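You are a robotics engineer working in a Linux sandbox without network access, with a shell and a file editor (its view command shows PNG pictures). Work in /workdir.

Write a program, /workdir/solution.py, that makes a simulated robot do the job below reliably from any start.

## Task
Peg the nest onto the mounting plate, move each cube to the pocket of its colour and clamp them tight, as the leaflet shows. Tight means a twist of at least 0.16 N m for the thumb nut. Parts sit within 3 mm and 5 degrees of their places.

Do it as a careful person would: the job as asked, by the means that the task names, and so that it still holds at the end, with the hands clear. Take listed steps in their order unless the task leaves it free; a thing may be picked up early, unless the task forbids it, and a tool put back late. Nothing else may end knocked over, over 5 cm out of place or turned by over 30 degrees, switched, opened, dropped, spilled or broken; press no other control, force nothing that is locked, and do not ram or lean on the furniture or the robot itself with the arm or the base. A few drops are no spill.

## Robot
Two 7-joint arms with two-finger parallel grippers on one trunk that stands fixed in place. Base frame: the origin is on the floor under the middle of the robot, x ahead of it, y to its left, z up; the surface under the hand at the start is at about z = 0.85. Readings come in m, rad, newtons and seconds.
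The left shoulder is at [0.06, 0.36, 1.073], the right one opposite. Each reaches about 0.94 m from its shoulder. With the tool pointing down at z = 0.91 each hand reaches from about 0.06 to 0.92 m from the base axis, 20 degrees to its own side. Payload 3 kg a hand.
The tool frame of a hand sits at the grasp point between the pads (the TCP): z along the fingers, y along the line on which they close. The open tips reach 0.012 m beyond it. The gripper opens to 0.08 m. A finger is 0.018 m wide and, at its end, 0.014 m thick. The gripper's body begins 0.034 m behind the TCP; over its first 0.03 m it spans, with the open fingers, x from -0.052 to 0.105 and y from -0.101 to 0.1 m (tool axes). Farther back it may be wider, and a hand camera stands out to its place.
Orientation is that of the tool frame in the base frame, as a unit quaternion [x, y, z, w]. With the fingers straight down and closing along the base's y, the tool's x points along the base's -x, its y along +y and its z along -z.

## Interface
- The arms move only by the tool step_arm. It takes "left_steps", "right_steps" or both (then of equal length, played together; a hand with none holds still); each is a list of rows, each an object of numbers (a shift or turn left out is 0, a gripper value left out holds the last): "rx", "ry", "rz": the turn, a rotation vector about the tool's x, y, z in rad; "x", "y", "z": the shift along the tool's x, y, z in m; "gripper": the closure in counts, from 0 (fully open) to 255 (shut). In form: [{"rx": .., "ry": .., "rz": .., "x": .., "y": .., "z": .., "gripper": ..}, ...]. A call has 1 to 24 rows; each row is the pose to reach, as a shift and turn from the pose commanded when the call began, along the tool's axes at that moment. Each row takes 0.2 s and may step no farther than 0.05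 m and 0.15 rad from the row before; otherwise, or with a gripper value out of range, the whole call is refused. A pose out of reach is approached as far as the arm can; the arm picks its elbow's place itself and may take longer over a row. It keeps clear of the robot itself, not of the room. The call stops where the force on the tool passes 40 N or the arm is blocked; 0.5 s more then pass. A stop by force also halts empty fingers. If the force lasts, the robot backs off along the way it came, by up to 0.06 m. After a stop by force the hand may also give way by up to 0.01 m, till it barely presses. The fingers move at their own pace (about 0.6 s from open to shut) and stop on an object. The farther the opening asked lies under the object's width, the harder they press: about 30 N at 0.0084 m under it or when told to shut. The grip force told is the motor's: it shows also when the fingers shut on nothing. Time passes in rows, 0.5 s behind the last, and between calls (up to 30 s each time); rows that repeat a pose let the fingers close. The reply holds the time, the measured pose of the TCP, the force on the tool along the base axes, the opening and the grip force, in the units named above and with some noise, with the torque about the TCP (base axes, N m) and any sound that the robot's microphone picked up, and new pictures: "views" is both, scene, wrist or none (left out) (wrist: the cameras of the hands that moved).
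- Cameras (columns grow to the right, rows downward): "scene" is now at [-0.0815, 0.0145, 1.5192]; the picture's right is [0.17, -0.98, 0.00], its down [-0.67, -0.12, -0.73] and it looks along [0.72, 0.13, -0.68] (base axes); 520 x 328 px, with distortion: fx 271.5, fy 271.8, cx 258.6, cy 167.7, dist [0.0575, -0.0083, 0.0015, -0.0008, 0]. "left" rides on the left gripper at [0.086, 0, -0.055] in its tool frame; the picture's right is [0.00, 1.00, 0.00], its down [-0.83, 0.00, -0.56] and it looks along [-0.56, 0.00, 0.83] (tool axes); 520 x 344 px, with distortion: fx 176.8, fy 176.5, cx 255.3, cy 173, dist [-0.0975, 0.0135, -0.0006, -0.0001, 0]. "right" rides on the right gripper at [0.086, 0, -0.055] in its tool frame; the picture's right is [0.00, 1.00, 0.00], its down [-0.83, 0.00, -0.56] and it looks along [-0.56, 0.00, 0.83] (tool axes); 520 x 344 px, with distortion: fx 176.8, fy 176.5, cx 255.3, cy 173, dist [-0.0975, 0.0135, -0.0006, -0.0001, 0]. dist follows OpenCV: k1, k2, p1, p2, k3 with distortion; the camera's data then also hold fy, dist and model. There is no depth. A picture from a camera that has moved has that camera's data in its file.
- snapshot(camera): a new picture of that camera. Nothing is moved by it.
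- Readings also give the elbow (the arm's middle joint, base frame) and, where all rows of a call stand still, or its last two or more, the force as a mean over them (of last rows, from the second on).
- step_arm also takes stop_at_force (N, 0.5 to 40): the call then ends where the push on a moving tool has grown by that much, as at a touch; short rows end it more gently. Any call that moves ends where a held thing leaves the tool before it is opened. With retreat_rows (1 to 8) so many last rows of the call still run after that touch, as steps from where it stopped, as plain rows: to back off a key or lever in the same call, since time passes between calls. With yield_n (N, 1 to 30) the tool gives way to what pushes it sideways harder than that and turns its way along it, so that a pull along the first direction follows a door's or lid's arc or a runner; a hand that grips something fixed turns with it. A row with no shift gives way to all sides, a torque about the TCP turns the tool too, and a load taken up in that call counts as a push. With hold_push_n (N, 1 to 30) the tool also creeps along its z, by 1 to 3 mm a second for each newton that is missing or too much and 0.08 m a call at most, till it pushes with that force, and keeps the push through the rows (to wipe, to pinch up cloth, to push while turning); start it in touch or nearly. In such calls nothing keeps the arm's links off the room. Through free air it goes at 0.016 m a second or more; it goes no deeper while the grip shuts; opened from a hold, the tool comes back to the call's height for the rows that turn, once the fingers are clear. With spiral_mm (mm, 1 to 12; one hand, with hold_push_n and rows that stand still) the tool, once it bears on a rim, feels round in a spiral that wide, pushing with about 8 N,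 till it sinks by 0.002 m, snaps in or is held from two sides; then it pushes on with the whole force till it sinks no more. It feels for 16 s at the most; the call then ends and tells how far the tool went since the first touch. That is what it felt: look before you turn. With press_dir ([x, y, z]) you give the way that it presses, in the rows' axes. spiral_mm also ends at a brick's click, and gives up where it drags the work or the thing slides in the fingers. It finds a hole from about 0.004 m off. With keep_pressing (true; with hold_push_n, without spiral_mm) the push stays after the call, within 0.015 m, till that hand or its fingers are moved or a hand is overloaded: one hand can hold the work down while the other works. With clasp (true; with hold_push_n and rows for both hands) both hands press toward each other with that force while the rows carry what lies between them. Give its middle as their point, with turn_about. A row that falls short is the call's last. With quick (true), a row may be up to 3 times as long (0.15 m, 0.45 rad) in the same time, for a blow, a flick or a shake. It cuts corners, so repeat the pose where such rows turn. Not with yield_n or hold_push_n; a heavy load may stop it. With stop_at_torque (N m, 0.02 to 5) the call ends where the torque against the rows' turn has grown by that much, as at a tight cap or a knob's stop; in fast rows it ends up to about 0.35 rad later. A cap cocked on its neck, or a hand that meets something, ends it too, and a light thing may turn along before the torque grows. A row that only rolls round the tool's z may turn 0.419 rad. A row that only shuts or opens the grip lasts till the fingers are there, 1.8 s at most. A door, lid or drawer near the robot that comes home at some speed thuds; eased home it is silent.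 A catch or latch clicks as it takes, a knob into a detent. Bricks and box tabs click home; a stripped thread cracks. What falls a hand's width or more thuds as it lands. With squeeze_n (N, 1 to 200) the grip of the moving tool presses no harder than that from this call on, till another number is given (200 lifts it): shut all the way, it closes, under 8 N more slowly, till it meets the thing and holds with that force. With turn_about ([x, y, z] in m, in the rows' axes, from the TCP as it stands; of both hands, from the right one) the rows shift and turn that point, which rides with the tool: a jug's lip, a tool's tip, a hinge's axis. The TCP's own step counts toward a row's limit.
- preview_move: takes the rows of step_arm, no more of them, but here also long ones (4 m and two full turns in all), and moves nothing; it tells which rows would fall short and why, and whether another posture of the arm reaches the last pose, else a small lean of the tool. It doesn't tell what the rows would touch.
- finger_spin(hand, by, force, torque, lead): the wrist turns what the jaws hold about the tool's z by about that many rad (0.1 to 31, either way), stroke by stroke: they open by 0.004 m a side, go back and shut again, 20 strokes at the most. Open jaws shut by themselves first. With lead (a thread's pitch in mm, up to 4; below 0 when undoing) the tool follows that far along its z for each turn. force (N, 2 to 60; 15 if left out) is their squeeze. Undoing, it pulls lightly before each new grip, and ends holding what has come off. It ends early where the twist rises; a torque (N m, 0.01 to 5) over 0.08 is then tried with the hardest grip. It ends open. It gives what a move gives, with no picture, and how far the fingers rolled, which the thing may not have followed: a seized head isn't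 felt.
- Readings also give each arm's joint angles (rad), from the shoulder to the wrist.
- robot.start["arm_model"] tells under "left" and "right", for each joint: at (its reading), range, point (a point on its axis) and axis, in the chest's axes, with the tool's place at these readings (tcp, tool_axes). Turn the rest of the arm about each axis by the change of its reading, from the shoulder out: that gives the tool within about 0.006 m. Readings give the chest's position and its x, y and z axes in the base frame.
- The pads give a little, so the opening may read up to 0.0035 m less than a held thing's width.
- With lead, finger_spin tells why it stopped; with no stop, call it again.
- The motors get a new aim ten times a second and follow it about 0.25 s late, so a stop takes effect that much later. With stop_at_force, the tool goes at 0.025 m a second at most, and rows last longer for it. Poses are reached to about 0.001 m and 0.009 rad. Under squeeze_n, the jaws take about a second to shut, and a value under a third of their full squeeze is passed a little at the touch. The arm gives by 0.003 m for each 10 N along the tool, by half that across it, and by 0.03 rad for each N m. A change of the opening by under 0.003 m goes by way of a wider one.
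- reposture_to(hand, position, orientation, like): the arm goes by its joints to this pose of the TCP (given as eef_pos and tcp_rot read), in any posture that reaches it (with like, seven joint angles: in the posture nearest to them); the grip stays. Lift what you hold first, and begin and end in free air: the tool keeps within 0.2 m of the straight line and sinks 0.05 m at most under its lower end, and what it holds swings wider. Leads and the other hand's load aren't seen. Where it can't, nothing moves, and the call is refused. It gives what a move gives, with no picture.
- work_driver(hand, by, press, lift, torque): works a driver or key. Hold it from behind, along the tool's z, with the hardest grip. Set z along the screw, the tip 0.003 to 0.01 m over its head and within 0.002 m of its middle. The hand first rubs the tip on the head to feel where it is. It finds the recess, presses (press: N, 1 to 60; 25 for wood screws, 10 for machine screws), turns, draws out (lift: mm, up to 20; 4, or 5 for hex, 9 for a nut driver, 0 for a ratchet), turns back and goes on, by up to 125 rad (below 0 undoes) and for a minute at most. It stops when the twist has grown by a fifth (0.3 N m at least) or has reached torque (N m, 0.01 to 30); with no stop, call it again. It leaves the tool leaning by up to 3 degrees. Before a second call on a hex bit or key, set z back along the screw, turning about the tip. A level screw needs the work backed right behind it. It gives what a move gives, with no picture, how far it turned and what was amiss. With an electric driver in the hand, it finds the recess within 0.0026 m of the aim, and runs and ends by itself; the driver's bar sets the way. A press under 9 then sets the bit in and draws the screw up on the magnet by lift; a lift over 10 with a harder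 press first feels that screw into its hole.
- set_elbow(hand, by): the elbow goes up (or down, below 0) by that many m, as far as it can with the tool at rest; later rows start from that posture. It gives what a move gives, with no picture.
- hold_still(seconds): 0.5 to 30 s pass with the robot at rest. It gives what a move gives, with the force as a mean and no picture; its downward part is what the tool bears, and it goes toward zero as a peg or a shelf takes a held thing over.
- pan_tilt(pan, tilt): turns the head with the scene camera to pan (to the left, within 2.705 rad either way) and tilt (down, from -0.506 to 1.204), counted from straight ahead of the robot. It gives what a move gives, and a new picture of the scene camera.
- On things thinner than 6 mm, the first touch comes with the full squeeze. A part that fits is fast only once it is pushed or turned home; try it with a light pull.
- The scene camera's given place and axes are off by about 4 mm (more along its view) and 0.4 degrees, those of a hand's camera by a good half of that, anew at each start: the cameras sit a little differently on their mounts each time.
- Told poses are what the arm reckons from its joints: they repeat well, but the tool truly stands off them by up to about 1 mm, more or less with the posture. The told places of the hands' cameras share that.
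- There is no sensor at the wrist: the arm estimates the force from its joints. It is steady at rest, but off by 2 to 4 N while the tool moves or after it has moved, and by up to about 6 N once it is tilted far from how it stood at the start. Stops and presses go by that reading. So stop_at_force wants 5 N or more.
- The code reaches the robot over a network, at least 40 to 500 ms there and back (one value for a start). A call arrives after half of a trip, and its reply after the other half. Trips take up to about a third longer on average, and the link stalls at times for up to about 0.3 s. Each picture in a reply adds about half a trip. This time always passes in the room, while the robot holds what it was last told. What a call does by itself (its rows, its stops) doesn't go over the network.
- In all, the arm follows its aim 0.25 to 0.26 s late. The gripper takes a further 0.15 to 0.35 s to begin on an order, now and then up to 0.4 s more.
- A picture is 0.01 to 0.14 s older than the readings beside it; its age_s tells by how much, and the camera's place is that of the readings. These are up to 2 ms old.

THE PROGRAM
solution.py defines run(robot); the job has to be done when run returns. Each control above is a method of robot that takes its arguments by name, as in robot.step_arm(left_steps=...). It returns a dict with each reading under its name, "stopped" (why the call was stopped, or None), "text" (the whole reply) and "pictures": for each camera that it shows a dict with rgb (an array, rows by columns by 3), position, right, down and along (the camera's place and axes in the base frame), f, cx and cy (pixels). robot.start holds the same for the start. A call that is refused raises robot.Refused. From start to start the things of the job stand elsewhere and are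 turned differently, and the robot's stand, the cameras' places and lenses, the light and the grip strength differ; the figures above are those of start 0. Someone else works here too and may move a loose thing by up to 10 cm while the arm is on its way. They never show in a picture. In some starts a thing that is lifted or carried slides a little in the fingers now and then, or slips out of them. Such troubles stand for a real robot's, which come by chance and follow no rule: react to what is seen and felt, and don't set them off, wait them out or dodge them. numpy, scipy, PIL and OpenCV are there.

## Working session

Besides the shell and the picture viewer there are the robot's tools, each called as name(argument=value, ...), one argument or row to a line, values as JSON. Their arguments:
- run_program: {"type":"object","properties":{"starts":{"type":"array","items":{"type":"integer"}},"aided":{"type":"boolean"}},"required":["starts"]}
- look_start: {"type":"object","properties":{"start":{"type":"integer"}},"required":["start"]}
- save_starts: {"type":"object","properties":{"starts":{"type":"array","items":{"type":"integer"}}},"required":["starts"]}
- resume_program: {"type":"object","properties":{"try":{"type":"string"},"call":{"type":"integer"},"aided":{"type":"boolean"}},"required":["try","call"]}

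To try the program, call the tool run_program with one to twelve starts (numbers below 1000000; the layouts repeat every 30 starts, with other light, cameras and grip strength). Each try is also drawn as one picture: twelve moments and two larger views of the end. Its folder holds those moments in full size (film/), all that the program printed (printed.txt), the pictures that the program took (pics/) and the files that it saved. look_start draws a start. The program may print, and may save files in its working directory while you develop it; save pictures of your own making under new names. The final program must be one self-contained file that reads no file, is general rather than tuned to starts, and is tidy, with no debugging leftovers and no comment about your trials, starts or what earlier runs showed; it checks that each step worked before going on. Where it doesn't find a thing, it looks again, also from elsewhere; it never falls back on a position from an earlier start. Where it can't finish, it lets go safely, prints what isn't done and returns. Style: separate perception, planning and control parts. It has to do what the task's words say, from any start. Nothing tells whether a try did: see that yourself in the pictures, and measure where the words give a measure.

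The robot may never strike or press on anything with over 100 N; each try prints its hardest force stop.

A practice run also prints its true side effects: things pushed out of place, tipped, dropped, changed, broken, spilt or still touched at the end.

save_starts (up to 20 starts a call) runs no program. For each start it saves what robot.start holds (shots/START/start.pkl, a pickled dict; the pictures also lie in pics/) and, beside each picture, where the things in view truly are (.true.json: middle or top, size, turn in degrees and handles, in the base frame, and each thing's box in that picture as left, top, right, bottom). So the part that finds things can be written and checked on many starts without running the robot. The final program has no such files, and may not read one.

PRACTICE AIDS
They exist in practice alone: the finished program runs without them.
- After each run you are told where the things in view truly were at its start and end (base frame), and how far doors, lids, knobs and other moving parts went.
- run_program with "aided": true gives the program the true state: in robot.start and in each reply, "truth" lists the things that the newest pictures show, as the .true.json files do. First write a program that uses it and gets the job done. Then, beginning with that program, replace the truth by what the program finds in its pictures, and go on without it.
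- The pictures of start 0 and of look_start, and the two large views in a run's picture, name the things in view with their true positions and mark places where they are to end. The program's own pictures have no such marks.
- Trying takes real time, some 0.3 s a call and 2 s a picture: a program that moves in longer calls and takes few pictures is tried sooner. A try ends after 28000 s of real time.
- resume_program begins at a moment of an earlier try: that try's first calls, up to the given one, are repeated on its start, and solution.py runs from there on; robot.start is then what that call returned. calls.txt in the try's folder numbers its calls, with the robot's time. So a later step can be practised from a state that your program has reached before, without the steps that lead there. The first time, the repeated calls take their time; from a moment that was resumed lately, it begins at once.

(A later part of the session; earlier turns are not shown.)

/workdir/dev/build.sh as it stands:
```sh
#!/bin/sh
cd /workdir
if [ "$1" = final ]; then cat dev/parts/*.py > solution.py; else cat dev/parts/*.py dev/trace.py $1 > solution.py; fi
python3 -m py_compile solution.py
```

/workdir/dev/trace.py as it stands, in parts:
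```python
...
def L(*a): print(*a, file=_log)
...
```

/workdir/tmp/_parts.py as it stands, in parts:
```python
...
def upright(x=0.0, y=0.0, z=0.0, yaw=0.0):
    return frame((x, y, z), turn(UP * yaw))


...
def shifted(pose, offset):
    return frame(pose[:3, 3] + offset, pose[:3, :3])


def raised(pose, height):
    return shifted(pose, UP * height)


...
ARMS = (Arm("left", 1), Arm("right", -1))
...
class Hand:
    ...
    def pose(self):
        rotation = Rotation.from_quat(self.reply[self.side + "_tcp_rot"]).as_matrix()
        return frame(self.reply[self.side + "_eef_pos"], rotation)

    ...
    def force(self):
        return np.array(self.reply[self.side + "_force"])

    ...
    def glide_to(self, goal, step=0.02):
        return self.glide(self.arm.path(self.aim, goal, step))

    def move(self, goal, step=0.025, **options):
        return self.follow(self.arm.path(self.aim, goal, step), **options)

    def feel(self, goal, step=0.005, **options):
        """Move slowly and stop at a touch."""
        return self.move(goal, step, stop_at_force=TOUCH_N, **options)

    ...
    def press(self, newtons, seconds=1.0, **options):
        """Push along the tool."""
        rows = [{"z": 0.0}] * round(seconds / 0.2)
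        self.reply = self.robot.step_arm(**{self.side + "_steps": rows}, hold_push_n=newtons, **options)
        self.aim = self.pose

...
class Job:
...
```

```bash
cd /workdir && grep '^Q\|sound\|crack\|spiral' -A0 runs/016_start18/log.txt | grep -v '^--' | cut -c1-350; grep -A1 "spiral_mm" runs/016_start18/log.txt | cut -c1-500
cat > dev/x1.py <<'E'

def _x(robot):
    j = Job(robot); s = j.scene; h = j.hands[ARMS[0]]
    for k in range(8):
        h.move(raised(h.aim, 0.0015), settle=2); L('Q', h.pose[:3,3], h.force, h.reply.get('left_mean force'))
        if h.force[2] < -9: break
    h.glide_to(raised(h.aim, 0.008))
    g = raised(h.aim, 0.9291 - h.aim[2,3])
    for off,yaw in ((0.0015,0),(0.003,0),(0,0.02),(0,0.04)):
        t = shifted(g @ upright(yaw=yaw), (off,0,0))
        h.glide_to(raised(t, 0.012)); h.feel(raised(t, -0.003), 0.0015)
        L('Q', off, yaw, (h.pose[:3,3]-g[:3,3])*1000, h.force, h.reply['left_torque'])
        if h.pose[2,3]-g[2,3] > 0.003:
            h.press(10, spiral_mm=4); L('Q   spiral', (h.pose[:3,3]-g[:3,3])*1000, h.force, h.reply['stopped'])
        h.feel(raised(h.aim, 0.018), 0.003); L('Q   up', (h.pose[:3,3]-g[:3,3])*1000, h.force, h.reply['stopped'])
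_run = _x
E
dev/build.sh dev/x1.py
```

```text
Q 0 0 [ 0.2 -0.3 -8. ] [0.2 0.8 0.2]
Q      [([0.615, -0.001, 0.957], 0)]
Q   up [ 0.7 -0.3  9.7] [-1.1  1.2 -0.4] None
Q 0.001 0 [ 0.4253 -0.5646 -8.2   ] [0.5 1.7 1.4]
Q      [([0.614, -0.001, 0.957], 0)]
Q   up [-0.1747 -0.5646  9.8   ] [-1.1 -0.4  0.3] None
Q 0.002 0 [-0.2493  0.3707  0.4   ] [ 1.  -0.7  1.8]
#14 step_arm {'left_steps': '5 rows, last {}', 'hold_push_n': 10, 'spiral_mm': 4}
Q   spiral [ 1.4507 -0.9293 -8.    ] [-0.6 -0.2  3. ] stopped in row 5 (left hand): it sank and bears again, or is held from two sides; the commanded pose is now the measured one
Q      [([0.615, -0.001, 0.957], 0)]
Q   up [ 1.8507 -1.0293  9.7   ] [-0.5  0.   0.3] None
Q 0.003 0 [ 0.276  -0.0939  0.2   ] [0.6 1.3 1.3]
#20 step_arm {'left_steps': '5 rows, last {}', 'hold_push_n': 10, 'spiral_mm': 4}
Q   spiral [ 1.676  -1.1939 -8.    ] [0.2 0.6 0.3] stopped in row 5 (left hand): it sank and bears again, or is held from two sides; the commanded pose is now the measured one
Q      [([0.614, -0.001, 0.957], 0)]
Q   up [ 1.776  -1.5939  9.3   ] [ 0.7 -0.2 -2.5] None
Q 0.0045 0 [-0.186  -0.2409  0.2   ] [ 0.3 -0.5  0.5]
#26 step_arm {'left_steps': '5 rows, last {}', 'hold_push_n': 10, 'spiral_mm': 4}
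Q   spiral [ 3.014  -2.4409 -8.2   ] [-0.5  0.5  0.8] stopped in row 5 (left hand): it sank and bears again, or is held from two sides; the commanded pose is now the measured one
Q      [([0.614, -0.001, 0.957], 0)]
Q   up [ 3.014  -2.6409  9.8   ] [-0.3 -1.4 -0.9] None
Q 0 0.07 [-0.3236 -0.1681 -7.6608] [-1.   0.5 -1.7]
Q      [([0.615, -0.002, 0.957], 0)]
Q   up [0.3764 0.3319 9.8392] [-0.9  0.3 -3.4] None
Q 0 0.15 [-0.4734  0.1501 -7.1203] [-3.8  0.2  0.5]
Q      [([0.616, -0.002, 0.957], 0)]
Q   up [ 0.5266  0.6501 10.3797] [-0.1  0.6  0.6] None
#14 step_arm {'left_steps': '5 rows, last {}', 'hold_push_n': 10, 'spiral_mm': 4}
      t308.5 [ 0.6143 -0.001   0.9658] F [-0.6, -0.2, 3.0] T [0.04, 0.11, 0.1] gap 0.0262 26.0 the left tool went since the first touch: [0.0016, -0.0013, -0.0082] | stopped in row 5 (left hand): it sank and bears again, or is held from two sides; the commanded pose is now the measured one
--
#20 step_arm {'left_steps': '5 rows, last {}', 'hold_push_n': 10, 'spiral_mm': 4}
      t319.9 [ 0.6137 -0.0007  0.9658] F [0.2, 0.6, 0.3] T [-0.07, 0.1, 0.1] gap 0.0262 26.6 the left tool went since the first touch: [0.0014, -0.0015, -0.0083] | stopped in row 5 (left hand): it sank and bears again, or is held from two sides; the commanded pose is now the measured one
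--
#26 step_arm {'left_steps': '5 rows, last {}', 'hold_push_n': 10, 'spiral_mm': 4}
      t333.3 [ 0.6138 -0.0011  0.9656] F [-0.5, 0.5, 0.8] T [-0.15, 0.08, -0.06] gap 0.0262 26.3 the left tool went since the first touch: [0.0032, -0.002, -0.0083] | stopped in row 5 (left hand): it sank and bears again, or is held from two sides; the commanded pose is now the measured one
```

resume_program(
  try="011_start18",
  call=40,
  aided=true,
)

```text
start 18: the program ran to its end; ended at 139 s after 24 calls; force stops 0; side effects: nest is still touched; picture: runs/017_start18/film.png
truly, at the start (base frame, m): cube nest middle [0.599, 0.174, 0.906], turned -140.0 degrees; blue cube middle [0.746, -0.389, 0.875], turned -24.0 degrees; white cube middle [0.6, -0.386, 0.875], turned -125.0 degrees; red cube middle [0.521, -0.314, 0.875], turned 88.0 degrees; blue cube middle [0.724, -0.145, 0.875], turned -107.0 degrees; cross clamp middle [0.675, 0.365, 0.864], turned -48.0 degrees; thumb nut middle [0.527, 0.35, 0.858], turned -1.0 degrees; nest kit tray middle [0.66, 0.31, 0.857], turned -90.0 degrees; feeder power switch middle [0.97, 0.359, 0.964], turned to -12.0 degrees (shut -12.0, open 12.0); cube fixture leaflet middle [0.92, 0.09, 0.983], turned -90.0 degrees
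truly, at the end (base frame, m): cube nest middle [0.615, -0.001, 0.924], turned -90.0 degrees; blue cube middle [0.746, -0.389, 0.875], turned -24.0 degrees; white cube middle [0.6, -0.386, 0.875], turned -125.0 degrees; red cube middle [0.521, -0.314, 0.875], turned 88.0 degrees; blue cube middle [0.724, -0.145, 0.875], turned -107.0 degrees; cross clamp middle [0.675, 0.365, 0.864], turned -48.0 degrees; thumb nut middle [0.527, 0.35, 0.858], turned -1.0 degrees; cube fixture leaflet middle [0.92, 0.09, 0.983], turned -90.0 degrees; nest kit tray middle [0.66, 0.31, 0.857], turned -90.0 degrees
truly, parts that move: feeder power switch turns from -12 (shut) to 12 (open) degrees: -12 at the start, -12 to -12 on the way, -12 at the end
```

```bash
cd /workdir && grep '^Q\|sound\|crack' runs/017_start18/log.txt | cut -c1-350; grep -A1 "spiral_mm" runs/017_start18/log.txt | cut -c1-500
```

```text
Q [ 0.6153 -0.0025  0.9289] [-3.6  1.2 15.4] [-3.4, 0.73, 14.49]
Q [ 0.6153 -0.0025  0.9289] [-2.1  0.1 12.6] [-2.69, 0.5, 12.59]
Q [ 0.6153 -0.0025  0.9289] [-1.  -1.1  7.2] [-1.23, -0.57, 8.42]
Q [ 0.6152 -0.0024  0.9288] [-1.  -0.4  7.1] [-0.87, -0.82, 6.22]
Q [ 0.6149 -0.0023  0.9288] [-0.8  0.6  2. ] [-0.86, 0.8, 2.94]
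Q [ 0.6149 -0.0024  0.9288] [-2.3  0.2  0.8] [-2.25, 0.41, 1.42]
Q [ 0.6149 -0.0021  0.9289] [-1.3  0.1 -3.5] [-1.42, 0.3, -2.93]
Q [ 0.6149 -0.0022  0.9305] [-2.1  0.  -3.8] [-2.06, 0.2, -3.91]
Q 0.0015 0 [ 1.5  0.1 -0.2] [-3.4  3.1  3.3] [0.12, 0.12, 0.05]
Q   up [ 1.6  0.2 15.3] [-0.3  0.5 -3.1] None
Q 0.003 0 [ 3.6 -0.1  8.9] [ 0.1  1.3 -0.6] [0.0, 0.03, -0.06]
Q   spiral [ 1.3  0.4 -0.3] [-1.   1.3  2.2] stopped in row 5 (left hand): it sank and bears again, or is held from two sides; the commanded pose is now the measured one
Q   up [ 1.7  0.3 17.4] [-1.8  1.  -3.1] None
Q 0 0.02 [ 0.6 -0.1  7.6] [-1.4 -0.3 -2.1] [0.1, -0.05, -0.09]
Q   spiral [ 0.8 -0.4 -0.3] [-1.2 -0.3  0.2] stopped in row 5 (left hand): it sank and bears again, or is held from two sides; the commanded pose is now the measured one
Q   up [ 1.1  0.  17.9] [-1.2 -1.7 -3.2] None
Q 0 0.04 [ 0.4 -0.5  8.7] [-1.4 -0.5 -1.8] [0.06, 0.0, -0.03]
Q   spiral [ 1.1  0.3 -0.4] [-0.6 -1.3 -2.6] stopped in row 5 (left hand): it sank and bears again, or is held from two sides; the commanded pose is now the measured one
Q   up [ 1.   0.2 17.2] [ 0.3  0.1 -2.9] None
#15 step_arm {'left_steps': '5 rows, last {}', 'hold_push_n': 10, 'spiral_mm': 4}
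      t115.8 [ 0.6156 -0.0015  0.9288] F [-1.0, 1.3, 2.2] T [-0.01, 0.46, -0.13] gap 0.0119 25.7 the left tool went since the first touch: [-0.0019, 0.0003, -0.0091] | stopped in row 5 (left hand): it sank and bears again, or is held from two sides; the commanded pose is now the measured one
--
#19 step_arm {'left_steps': '5 rows, last {}', 'hold_push_n': 10, 'spiral_mm': 4}
      t124.7 [ 0.6151 -0.0023  0.9288] F [-1.2, -0.3, 0.2] T [-0.03, -0.18, -0.07] gap 0.0119 25.7 the left tool went since the first touch: [0.0, 0.0, -0.008] | stopped in row 5 (left hand): it sank and bears again, or is held from two sides; the commanded pose is now the measured one
--
#23 step_arm {'left_steps': '5 rows, last {}', 'hold_push_n': 10, 'spiral_mm': 4}
      t137.2 [ 0.6154 -0.0016  0.9287] F [-0.6, -1.3, -2.6] T [0.11, 0.02, -0.02] gap 0.0119 25.8 the left tool went since the first touch: [0.0009, 0.0007, -0.0092] | stopped in row 5 (left hand): it sank and bears again, or is held from two sides; the commanded pose is now the measured one
```

```bash
cd /workdir; ls; ls dev dev/parts runs; wc -l dev/parts/*; cat dev/build.sh; cat dev/parts/10_head.py dev/parts/20_models.py
```

```text
__pycache__
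dev
pics
runs
shots
solution.py
start0
tmp
dev:
ba.py
ba2.py
build.sh
e1.py
e2.py
e3.py
e4.py
e5.py
geo.py
lib0.py
mo.py
parts
show.py
t_lib.py
t_plan.py
t_survey.py
trace.py
x1.py

dev/parts:
10_head.py
20_models.py
30_view.py
40_fit.py
50_find.py
60_plan.py
70_control.py
80_job.py

runs:
002_start1
004_start5
005_start3
006_start2
007_start30
007_start36
007_start37
007_start38
007_start43
007_start45
007_start49
007_start52
007_start53
007_start54
007_start55
007_start57
008_start12
009_start18
010_start18
011_start18
012_start18
013_start18
014_start18
015_start18
016_start18
017_start18
  115 dev/parts/10_head.py
   88 dev/parts/20_models.py
  115 dev/parts/30_view.py
  178 dev/parts/40_fit.py
  145 dev/parts/50_find.py
  228 dev/parts/60_plan.py
  100 dev/parts/70_control.py
  238 dev/parts/80_job.py
 1207 total
#!/bin/sh
cd /workdir
if [ "$1" = final ]; then cat dev/parts/*.py > solution.py; else cat dev/parts/*.py dev/trace.py $1 > solution.py; fi
python3 -m py_compile solution.py
"""Build the cube fixture as its leaflet shows.

The nest is pegged onto the mounting plate, the blue, red and white cubes go
into their pockets, the cross clamp goes over the post and the thumb nut is
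spun on and tightened.

Perception fits solid models of the parts to the pictures of the hand cameras,
planning picks grasps that are in reach and clear of everything else, control
turns poses into rows for the arms, and the job ties these together and checks
each step.  Units are m, rad and N; a pose is a 4 x 4 matrix.
"""
import itertools
import math
from dataclasses import dataclass, field, replace

import cv2
import numpy as np
from scipy.optimize import least_squares
from scipy.spatial.transform import Rotation

# --------------------------------------------------------------------------
# Geometry
# --------------------------------------------------------------------------

QUARTER = math.pi / 2
UP = np.array([0.0, 0.0, 1.0])


def turn(vector):
    return Rotation.from_rotvec(vector).as_matrix()


def turn_vector(rotation):
    return Rotation.from_matrix(rotation).as_rotvec()


def frame(position=(0, 0, 0), rotation=np.eye(3)):
    pose = np.eye(4)
    pose[:3, :3], pose[:3, 3] = rotation, position
    return pose


def upright(x=0.0, y=0.0, z=0.0, yaw=0.0):
    return frame((x, y, z), turn(UP * yaw))


def inverse(pose):
    return frame(-pose[:3, :3].T @ pose[:3, 3], pose[:3, :3].T)


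def transform(pose, points):
    return np.asarray(points, float) @ pose[:3, :3].T + pose[:3, 3]


def shifted(pose, offset):
    return frame(pose[:3, 3] + offset, pose[:3, :3])


def raised(pose, height):
    return shifted(pose, UP * height)


def wrap(angle, period=2 * math.pi):
    return (angle + period / 2) % period - period / 2


def yaw_of(pose):
    return math.atan2(pose[1, 0] - pose[0, 1], pose[0, 0] + pose[1, 1])


def tilt_of(pose):
    return math.acos(np.clip(pose[2, 2], -1, 1))


def levelled(pose):
    return upright(*pose[:3, 3], yaw_of(pose))


def flat_distance(a, b):
    return float(np.linalg.norm(a[:2, 3] - b[:2, 3]))


def unit(vectors):
    return vectors / np.maximum(np.linalg.norm(vectors, axis=-1, keepdims=True), 1e-12)


@dataclass(frozen=True)
class Solid:
    """A box, or a cylinder about its z, given by its middle and half sizes."""
    pose: np.ndarray
    half: np.ndarray
    paint: str = "other"
    round: bool = False
    traced: bool = False

    def moved(self, pose):
        return replace(self, pose=pose @ self.pose)


def box(x, y, z, paint="other", traced=False, yaw=0.0):
    """A box from its spans; a single number stands for a span of that width about 0."""
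    spans = np.array([(-s / 2, s / 2) if np.isscalar(s) else sorted(s) for s in (x, y, z)])
    pose = upright(yaw=yaw) @ frame(spans.mean(1))
    return Solid(pose, np.ptp(spans, axis=1) / 2, paint, False, traced)


def cylinder(diameter, z, paint, traced=False, at=(0, 0)):
    solid = box(diameter, diameter, z, paint, traced).moved(upright(*at))
    return replace(solid, round=True)


def placed(solids, pose):
    return [solid.moved(pose) for solid in solids]


# --------------------------------------------------------------------------
# The parts and the hand
# --------------------------------------------------------------------------

TABLE_Z = 0.85
PLATE_WIDTH, PLATE_HEIGHT, PEG_OFFSET, PEG_LENGTH = 0.2, 0.015, 0.0468, 0.008
POCKET_OFFSET, PATCH_WIDTH = 0.0355, 0.037
FLOOR_Z, RIM_Z, POST_Z, STUD_Z = 0.005, 0.014, 0.073, 0.093     # over the nest's underside
POST_WIDTH, THREAD_PITCH_MM = 0.012, 1.25
CUBE_SIZE = 0.05
HUB_WIDTH, HUB_HEIGHT, ARM_HEIGHT = 0.028, 0.02, 0.006
NUT_WIDTH, NUT_HEIGHT, BOSS_HEIGHT = 0.028, 0.016, 0.005
SKIN = 0.0002

# In the order of the leaflet, as seen from the robot: x away from it, y to its left.
POCKETS = (("blue", 1, 1), ("blue", -1, 1), ("red", 1, -1), ("white", -1, -1))
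CORNERS = tuple(itertools.product((-1, 1), repeat=2))
PLATE_HOLES = ([(0.0232, (0, 0))] + [(0.0052, (0, s * 0.055)) for s in (-1, 1)]
               + [(0.0072, (i * PEG_OFFSET, j * PEG_OFFSET)) for i, j in CORNERS])

PAINTS = {"blue": (0.25, 0.5, 1.2), "red": (1.4, 0.55, 0.5), "white": (1.3, 1.3, 1.3),
          "orange": (1.3, 0.7, 0.35), "gold": (0.8, 0.65, 0.25), "steel": (1.0, 1.0, 1.0),
          "dark": (0.3, 0.3, 0.3), "tray": (0.3, 0.55, 0.85)}


@dataclass(frozen=True, eq=False)
class Part:
    """A kind of thing.  Its origin is the middle of its underside (the plate: of its top)."""
    name: str
    solids: list                # what it looks like
    hull: list                  # the room that it takes
    period: float = QUARTER     # the turn about z after which it looks the same


def nest_solids():
    solids = [box(0.132, 0.132, (0, FLOOR_Z), "dark"),
              box(POST_WIDTH, POST_WIDTH, (RIM_Z, POST_Z - 0.002), traced=True, yaw=QUARTER / 2),
              cylinder(0.008, (POST_Z - 0.002, STUD_Z), "other")]
    for colour, i, j in POCKETS:
        pocket = [box(PATCH_WIDTH, PATCH_WIDTH, (FLOOR_Z, FLOOR_Z + SKIN), colour, traced=True)]
        pocket += [box((0.026, 0.0285), 0.057, (FLOOR_Z, RIM_Z), "dark", yaw=k * QUARTER)
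                   for k in range(4)]
        solids += placed(pocket, upright(i * POCKET_OFFSET, j * POCKET_OFFSET))
    return solids


def solid_part(name, body, marks=(), period=QUARTER):
    return Part(name, body + list(marks), body, period)


PLATE = solid_part("mounting plate", [box(PLATE_WIDTH, PLATE_WIDTH, (-PLATE_HEIGHT, -SKIN), "steel")],
                   [cylinder(d, (-SKIN, 0), "dark", True, at) for d, at in PLATE_HOLES], math.pi)
NEST = Part("nest", nest_solids(),
            [box(0.132, 0.132, (-PEG_LENGTH, RIM_Z)),
             box(POST_WIDTH, POST_WIDTH, (RIM_Z, STUD_Z), yaw=QUARTER / 2)], 2 * math.pi)
CUBES = {colour: solid_part(colour + " cube", [box(CUBE_SIZE, CUBE_SIZE, (0, CUBE_SIZE), colour, True)])
         for colour in ("blue", "red", "white")}
CLAMP = solid_part("cross clamp",
                   [box(0.12, 0.016, (0, ARM_HEIGHT), "orange", True, k * QUARTER) for k in range(2)]
                   + [box(HUB_WIDTH, HUB_WIDTH, (0, HUB_HEIGHT), "orange", True)],
                   [box(0.0128, 0.0128, (HUB_HEIGHT, HUB_HEIGHT + SKIN), "dark", True)])
NUT = solid_part("thumb nut",
                 [cylinder(NUT_WIDTH, (BOSS_HEIGHT, NUT_HEIGHT), "gold", True),
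                  cylinder(0.014, (0, BOSS_HEIGHT), "gold")],
                 [cylinder(0.009, (NUT_HEIGHT, NUT_HEIGHT + SKIN), "dark", True)])
TRAY = solid_part("tray",
                  [box(0.17, 0.34, (0, 0.004), "tray")]
                  + [box((s * 0.08, s * 0.085), 0.34, (0, 0.014), "tray", True) for s in (-1, 1)]
                  + [box(0.17, (s * 0.165, s * 0.17), (0, 0.014), "tray", True) for s in (-1, 1)], period=math.pi)

TABLE = box(3.0, 3.0, (TABLE_Z - 0.1, TABLE_Z))
# The leaflet's stand and the screw feeder behind the plate, in the plate's frame.
BACKDROP = [box((0, side * 0.012), 0.43, (-0.29, 0.004)).moved(frame((0.31, 0.09, 0.25), turn((0, side * 0.35, 0))))
            for side in (-1, 1)] + [box((0.34, 0.56), (0.28, 0.5), (-PLATE_HEIGHT, 0.15))]

FULL_GAP, TIP_REACH = 0.08, 0.012
HAND_BODY = [box(0.05, 0.206, (-0.11, -0.034)), box((-0.052, -0.025), 0.034, (-0.082, -0.045)),
             box((0.073, 0.111), 0.036, (-0.084, -0.048)), box((0.02, 0.09), 0.012, (-0.1, -0.07)),
             box(0.09, 0.09, (-0.26, -0.11)), box(0.13, 0.13, (-0.155, -0.11))]


def finger_solids(gap):
    profile = ((0.019, 0.0, 0.0155, -0.006, TIP_REACH), (0.022, 0.009, 0.021, -0.016, -0.006),
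               (0.025, 0.011, 0.027, -0.036, -0.016))
    return [box(width, (side * (gap / 2 + inner), side * (gap / 2 + outer)), (back, front), "finger")
            for side in (-1, 1) for width, inner, outer, back, front in profile]
```

```bash
cd /workdir; cat dev/parts/30_view.py dev/parts/40_fit.py
```

```text
# --------------------------------------------------------------------------
# Perception: pictures
# --------------------------------------------------------------------------

WORK_AREA = ((0.3, 1.12), (-0.75, 0.75))


class View:
    """One picture with its camera; `hand` holds the solids of the hand that hide a part of it."""

    def __init__(self, picture, correction=np.zeros(6), hand=()):
        axes = np.column_stack([picture["right"], picture["down"], picture["along"]])
        self.told = frame(picture["position"], Rotation.from_matrix(axes).as_matrix())
        self.pose = corrected(self.told, correction)
        self.focal = np.array([picture["f"], picture.get("fy", picture["f"])])
        self.centre = np.array([picture["cx"], picture["cy"]])
        self.dist = np.array(picture.get("dist", np.zeros(5)), float)
        self.hand = list(hand)
        self.image = cv2.GaussianBlur(np.asarray(picture["rgb"], np.float32), (0, 0), 0.6) + 6
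        self.size = np.array(self.image.shape[1::-1])
        self.image /= self._table_colour()

    @property
    def eye(self):
        return self.pose[:3, 3]

    def project(self, points, pose=None):
        """Pixels of points; those behind the camera or far outside its field land outside."""
        pose = self.pose if pose is None else pose
        local = (points - pose[:3, 3]) @ pose[:3, :3]
        x, y = np.moveaxis(local[..., :2] / np.maximum(local[..., 2:], 1e-6), -1, 0)
        k1, k2, p1, p2, k3 = self.dist
        r2 = np.minimum(x * x + y * y, 9.0)
        radial = 1 + r2 * (k1 + r2 * (k2 + r2 * k3))
        bent = np.stack([x * radial + 2 * p1 * x * y + p2 * (r2 + 2 * x * x),
                         y * radial + p1 * (r2 + 2 * y * y) + 2 * p2 * x * y], -1)
        return np.where((r2 < 9.0)[..., None], bent * self.focal + self.centre, -99.0)

    def contains(self, pixels, margin=2):
        return np.all((pixels >= margin) & (pixels < self.size - 1 - margin), axis=-1)

    def sees(self, points):
        """Which points lie in the picture and are not behind the hand."""
        hidden = cast(self.eye, points - self.eye, self.hand)[0] < 1
        return self.contains(self.project(points)) & ~hidden

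    def sample(self, pixels):
        grid = np.asarray(pixels, np.float32).reshape(-1, pixels.shape[-2], 2)
        colours = cv2.remap(self.image, grid, None, cv2.INTER_CUBIC, borderMode=cv2.BORDER_REPLICATE)
        return np.maximum(colours, 0.01).reshape(pixels.shape[:-1] + (3,))

    def _table_colour(self):
        """The colour of the grey table, by which brightness and colour cast are taken out."""
        points = plane_grid(WORK_AREA, 0.012, TABLE_Z).reshape(-1, 3)
        points = points[self.sees(points)]
        colours = self.sample(self.project(points)) if len(points) > 50 else self.image[::4, ::4]
        logs = np.log(colours.reshape(-1, 3))
        logs = logs[np.ptp(logs, axis=1) <= max(0.35, np.percentile(np.ptp(logs, axis=1), 10))]
        level = logs.mean(1)
        lit = level >= np.percentile(level, 30)
        return np.exp(np.median(logs[lit] - level[lit, None], axis=0) + np.percentile(level, 60))


def corrected(camera, correction):
    return camera @ frame(correction[:3], turn(correction[3:]))


def plane_grid(area, step, z):
    xs, ys = (np.arange(low, high, step) for low, high in area)
    x, y = np.meshgrid(xs, ys)
    return np.stack([x, y, np.full_like(x, z)], -1)


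def ramp(value, low, high):
    return np.clip((value - low) / (high - low), 0, 1)


def likeness(paint, rgb):
    """How well colours that are relative to the table's match a paint, from 0 to 1."""
    r, g, b = np.moveaxis(rgb, -1, 0)
    if paint == "white":
        return ramp(g, 0.4, 0.9) * ramp(np.abs(r - b) / g, 0.4, 0.25)
    if paint == "dark":
        return ramp(g, 0.9, 0.45)
    high, low = (b, r) if paint in ("blue", "tray") else (r, b)
    hue = (g - low) / np.maximum(high - low, 1e-3)
    least, most = {"blue": (-0.1, 0.39), "tray": (0.3, 0.8), "red": (-0.2, 0.22),
                   "orange": (0.22, 0.56), "gold": (0.58, 1.1)}[paint]
    return (ramp(high / low, 1.25, 1.7) * ramp(hue, least - 0.05, least + 0.05)
            * ramp(hue, most + 0.05, most - 0.05))


def cast(eye, rays, solids):
    """Where rays from the eye first meet the solids: (multiple of the ray, index, face)."""
    depth = np.full(len(rays), np.inf)
    index = np.full(len(rays), -1)
    face = np.zeros(len(rays), int)
    for number, solid in enumerate(solids):
        start = (eye - solid.pose[:3, 3]) @ solid.pose[:3, :3]
        way = rays @ solid.pose[:3, :3]
        way = np.where(np.abs(way) < 1e-12, 1e-12, way)
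        enter = (-np.sign(way) * solid.half - start) / way
        leave = (np.sign(way) * solid.half - start) / way
        if solid.round:
            square = np.sum(way[:, :2] ** 2, axis=1)
            middle = -way[:, :2] @ start[:2] / square
            inside = middle ** 2 - (start[:2] @ start[:2] - solid.half[0] ** 2) / square
            chord = np.sign(inside) * np.sqrt(np.abs(inside))
            enter[:, :2], leave[:, :2] = (middle - chord)[:, None], (middle + chord)[:, None]
        first = enter.max(1)
        hit = (first < leave.min(1)) & (first > 0) & (first < depth)
        depth[hit], index[hit], face[hit] = first[hit], number, enter[hit].argmax(1)
    return depth, index, face


# --------------------------------------------------------------------------
# Perception: fitting a part's edges to pictures
# --------------------------------------------------------------------------

# How far a fit may stray from its guess: shifts along, then turns about, x, y and z.
ON_TABLE = (0.02, 0.02, 0.001, 0.004, 0.004, 0.5)
ANY_POSE = (0.02, 0.02, 0.006, 0.1, 0.1, 0.5)
PIXEL_NOISE = 0.5


@dataclass
class Match:
    """A part's fitted pose, with the shares of its edges and faces that the pictures bear out."""
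    part: Part
    pose: np.ndarray
    support: float
    colour: float
    count: int

    @property
    def quality(self):
        return self.support * self.colour if self.count >= 15 else 0.0


def edge_points(solids, spacing):
    """Points and tangents along the edges of the solids that are traced."""
    points, tangents = [], []
    for solid in (s for s in solids if s.traced):
        thin = solid.half[2] < 2 * SKIN
        lines = []
        if solid.round:
            angles = np.linspace(0, 2 * math.pi, max(12, int(12 * solid.half[0] / spacing)), False)
            ring = np.column_stack([np.cos(angles), np.sin(angles), np.zeros_like(angles)])
            lines = [((ring + UP * side) * solid.half, np.cross(UP, ring))
                     for side in ((1,) if thin else (-1, 1))]
        else:
            for axis, corner in itertools.product(range(2 if thin else 3), CORNERS):
                count = max(1, int(2 * solid.half[axis] / spacing))
                steps = np.linspace(-1, 1, count + 2)[1:-1]
                line = np.insert(np.tile(corner, (count, 1)).astype(float), axis, steps, 1)
                if not thin or corner[1] > 0:
                    lines.append((line * solid.half, np.tile(np.eye(3)[axis], (count, 1))))
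        points += [transform(solid.pose, line) for line, _ in lines]
        tangents += [along @ solid.pose[:3, :3].T for _, along in lines]
    return np.vstack(points), np.vstack(tangents)


def colour_step(paint_a, paint_b):
    """The way in which the colour changes from one paint to another; zeros if it is unknown."""
    a, b = PAINTS.get(paint_a), PAINTS.get(paint_b)
    step = np.subtract(b or (0, 0, 0), a or (0, 0, 0)).astype(float)
    if a is None or b is None:
        step -= step.mean()
    return unit(step) if np.linalg.norm(step) > 0.1 else np.zeros(3)


def visible_edges(view, solids, others):
    """The solids' edges that show in a view: points, normals in the picture, colour steps."""
    distance = np.linalg.norm(solids[0].pose[:3, 3] - view.eye)
    points, tangents = edge_points(solids, min(0.004, 2.5 * distance / view.focal[0]))
    scene = solids + list(others) + view.hand
    rays = points - view.eye
    length = np.linalg.norm(rays, axis=1, keepdims=True)
    across = unit(np.cross(rays, tangents)) * length / view.focal[0]
    pixels = view.project(points)
    keep = view.contains(pixels, 4) & (cast(view.eye, rays, scene)[0] > 1 - 0.0007 / length[:, 0])
    sides = [cast(view.eye, rays + across * side, scene) for side in (-1.2, 1.2)]
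    for depth, index, _ in sides + [cast(view.eye, rays + across * s, scene) for s in (-3, 3)]:
        keep &= (index < len(scene) - len(view.hand)) | (depth > 1.15)
    (_, index_a, face_a), (_, index_b, face_b) = sides
    paints = [solid.paint for solid in scene] + ["other"]
    keep &= (index_a != index_b) | (face_a != face_b)
    keep &= (index_a >= 0) | (index_b >= 0)
    pairs = [(paints[a], paints[b]) for a, b in zip(index_a[keep], index_b[keep])]
    known = {pair: colour_step(*pair) for pair in set(pairs)}
    steps = np.array([known[pair] for pair in pairs]).reshape(-1, 3)
    points, pixels = points[keep], pixels[keep]
    along = unit(view.project(points + 1e-4 * tangents[keep]) - pixels)
    normals = along[:, ::-1] * (1, -1)
    normals *= np.sign(np.sum(normals * (view.project(points + across[keep]) - pixels), 1))[:, None]
    return points, normals, steps


def find_edges(view, points, normals, steps, reach):
    """Look along the normals for the edges: where they lie, and how clear they are (0 to 1)."""
    offsets = np.arange(-reach - 1.5, reach + 1.6, 0.5)
    along = normals[:, ::-1] * (1, -1)
    line = view.project(points)[:, None] + offsets[None, :, None] * normals[:, None]
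    profile = np.mean([view.sample(line + s * along[:, None]) for s in (-0.8, 0, 0.8)], axis=0)
    change = profile[:, 2:] - profile[:, :-2]
    signed = np.einsum("nkc,nc->nk", change, steps)
    slope = np.where(steps.any(1)[:, None], signed, np.linalg.norm(change, axis=2))
    contrast = slope / (profile[:, 1:-1].mean(2) + 0.25)
    before, here, after = slope[:, :-2], slope[:, 1:-1], slope[:, 2:]
    clear = np.maximum(contrast[:, 1:-1], 0)
    peak = (here >= before) & (here > after)
    merit = peak * clear / (clear + 0.15) * np.exp(-0.5 * (offsets[2:-2] / reach) ** 2)
    best = (np.arange(len(points)), merit.argmax(1))
    bend = np.minimum(before[best] - 2 * here[best] + after[best], -1e-9)
    offset = offsets[2:-2][best[1]] + np.clip(0.25 * (before[best] - after[best]) / bend, -0.5, 0.5)
    pixels = view.project(points) + offset[:, None] * normals
    return pixels, peak[best] * ramp(clear[best], 0.015, 0.07)


def observe(view, part, pose, reach, others=()):
    """The part's edges as a view shows them: own points, normals, pixels and weights."""
    points, normals, steps = visible_edges(view, placed(part.solids, pose), others)
    if not len(points):
        return points, normals, normals, np.zeros(0)
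    pixels, weights = find_edges(view, points, normals, steps, reach)
    return transform(inverse(pose), points), normals, pixels, weights


def edge_errors(view, pose, seen, camera=None):
    points, normals, pixels, _ = seen
    return np.sum((view.project(transform(pose, points), camera) - pixels) * normals, axis=1)


def nudged(pose, change, axes):
    return frame(pose[:3, 3] + axes @ change[:3], turn(axes @ change[3:]) @ pose[:3, :3])


def fit(part, guess, views, freedom, reach=5.0, axes=np.eye(3), others=(), start=np.zeros(6)):
    """Fit the part's edges to the views, beginning at the guess changed by `start`."""
    change, prior = np.array(start, float), np.diag(1 / np.square(freedom))
    for span in (reach, reach * 0.7, max(reach * 0.45, 1.5), 1.5, 1.5):
        seen = [observe(view, part, nudged(guess, change, axes), span, others) for view in views]
        weights = np.concatenate([s[3] for s in seen])

        def errors(trial):
            pose = nudged(guess, trial, axes)
            return np.concatenate([edge_errors(view, pose, s) for view, s in zip(views, seen)])

        error = errors(change)
        slopes = np.column_stack([(errors(change + d) - error) / 1e-5 for d in np.eye(6) * 1e-5])
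        step = np.zeros(6)
        for scale in np.geomspace(span * 0.7, max(span * 0.2, 0.4), 4):
            trust = weights / (1 + ((error + slopes @ step) / scale) ** 2) ** 2 / PIXEL_NOISE ** 2
            step = -np.linalg.solve(slopes.T @ (slopes * trust[:, None]) + prior,
                                    slopes.T @ (trust * error) + prior @ change)
        change += step
    pose = nudged(guess, change, axes)
    hits = weights * ramp(np.abs(errors(change)), 1.2, 0.6)
    return Match(part, pose, hits.sum() / max(len(hits), 1), colour_share(part, pose, views, others),
                 len(hits))


def colour_share(part, pose, views, others=()):
    """The share of the part's visible painted tops that show their paint, for the worst paint."""
    solids, shares = placed(part.solids, pose), {}
    spread = np.array([(x, y, 1) for x in np.linspace(-0.7, 0.7, 5) for y in np.linspace(-0.7, 0.7, 5)])
    for view, (number, solid) in itertools.product(views, enumerate(solids)):
        if solid.traced and solid.paint in PAINTS and solid.half[:2].max() > 0.01:
            points = transform(solid.pose, spread * solid.half * ((0.7, 0.7, 1) if solid.round else 1))
            first = cast(view.eye, points - view.eye, solids + list(others) + view.hand)[1]
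            pixels = view.project(points)
            pixels = pixels[(first == number) & view.contains(pixels)]
            if len(pixels):
                shares.setdefault(solid.paint, []).extend(likeness(solid.paint, view.sample(pixels)))
    return min((float(np.mean(s)) for s in shares.values() if len(s) >= 8), default=0.0)


def calibrate(views, poses):
    """The error of a hand camera's mount and the plate's pose, from views of the plate's holes."""
    seen = [observe(view, PLATE, pose, 1.5) for view, pose in zip(views, poses)]
    spread = np.array([0.003, 0.003, 0.004, 0.007, 0.007, 0.007])

    def errors(x):
        edges = [edge_errors(view, upright(*x[6:]), s, corrected(view.told, x[:6])) * s[3]
                 for view, s in zip(views, seen)]
        height = (x[8] - TABLE_Z - PLATE_HEIGHT) / 0.001
        return np.concatenate(edges + [PIXEL_NOISE * np.append(x[:6] / spread, height)])

    start = np.concatenate([np.zeros(6), poses[0][:3, 3], [yaw_of(poses[0])]])
    x = least_squares(errors, start, x_scale=0.001, loss="soft_l1", f_scale=PIXEL_NOISE).x
    return x[:6], upright(*x[6:])
```

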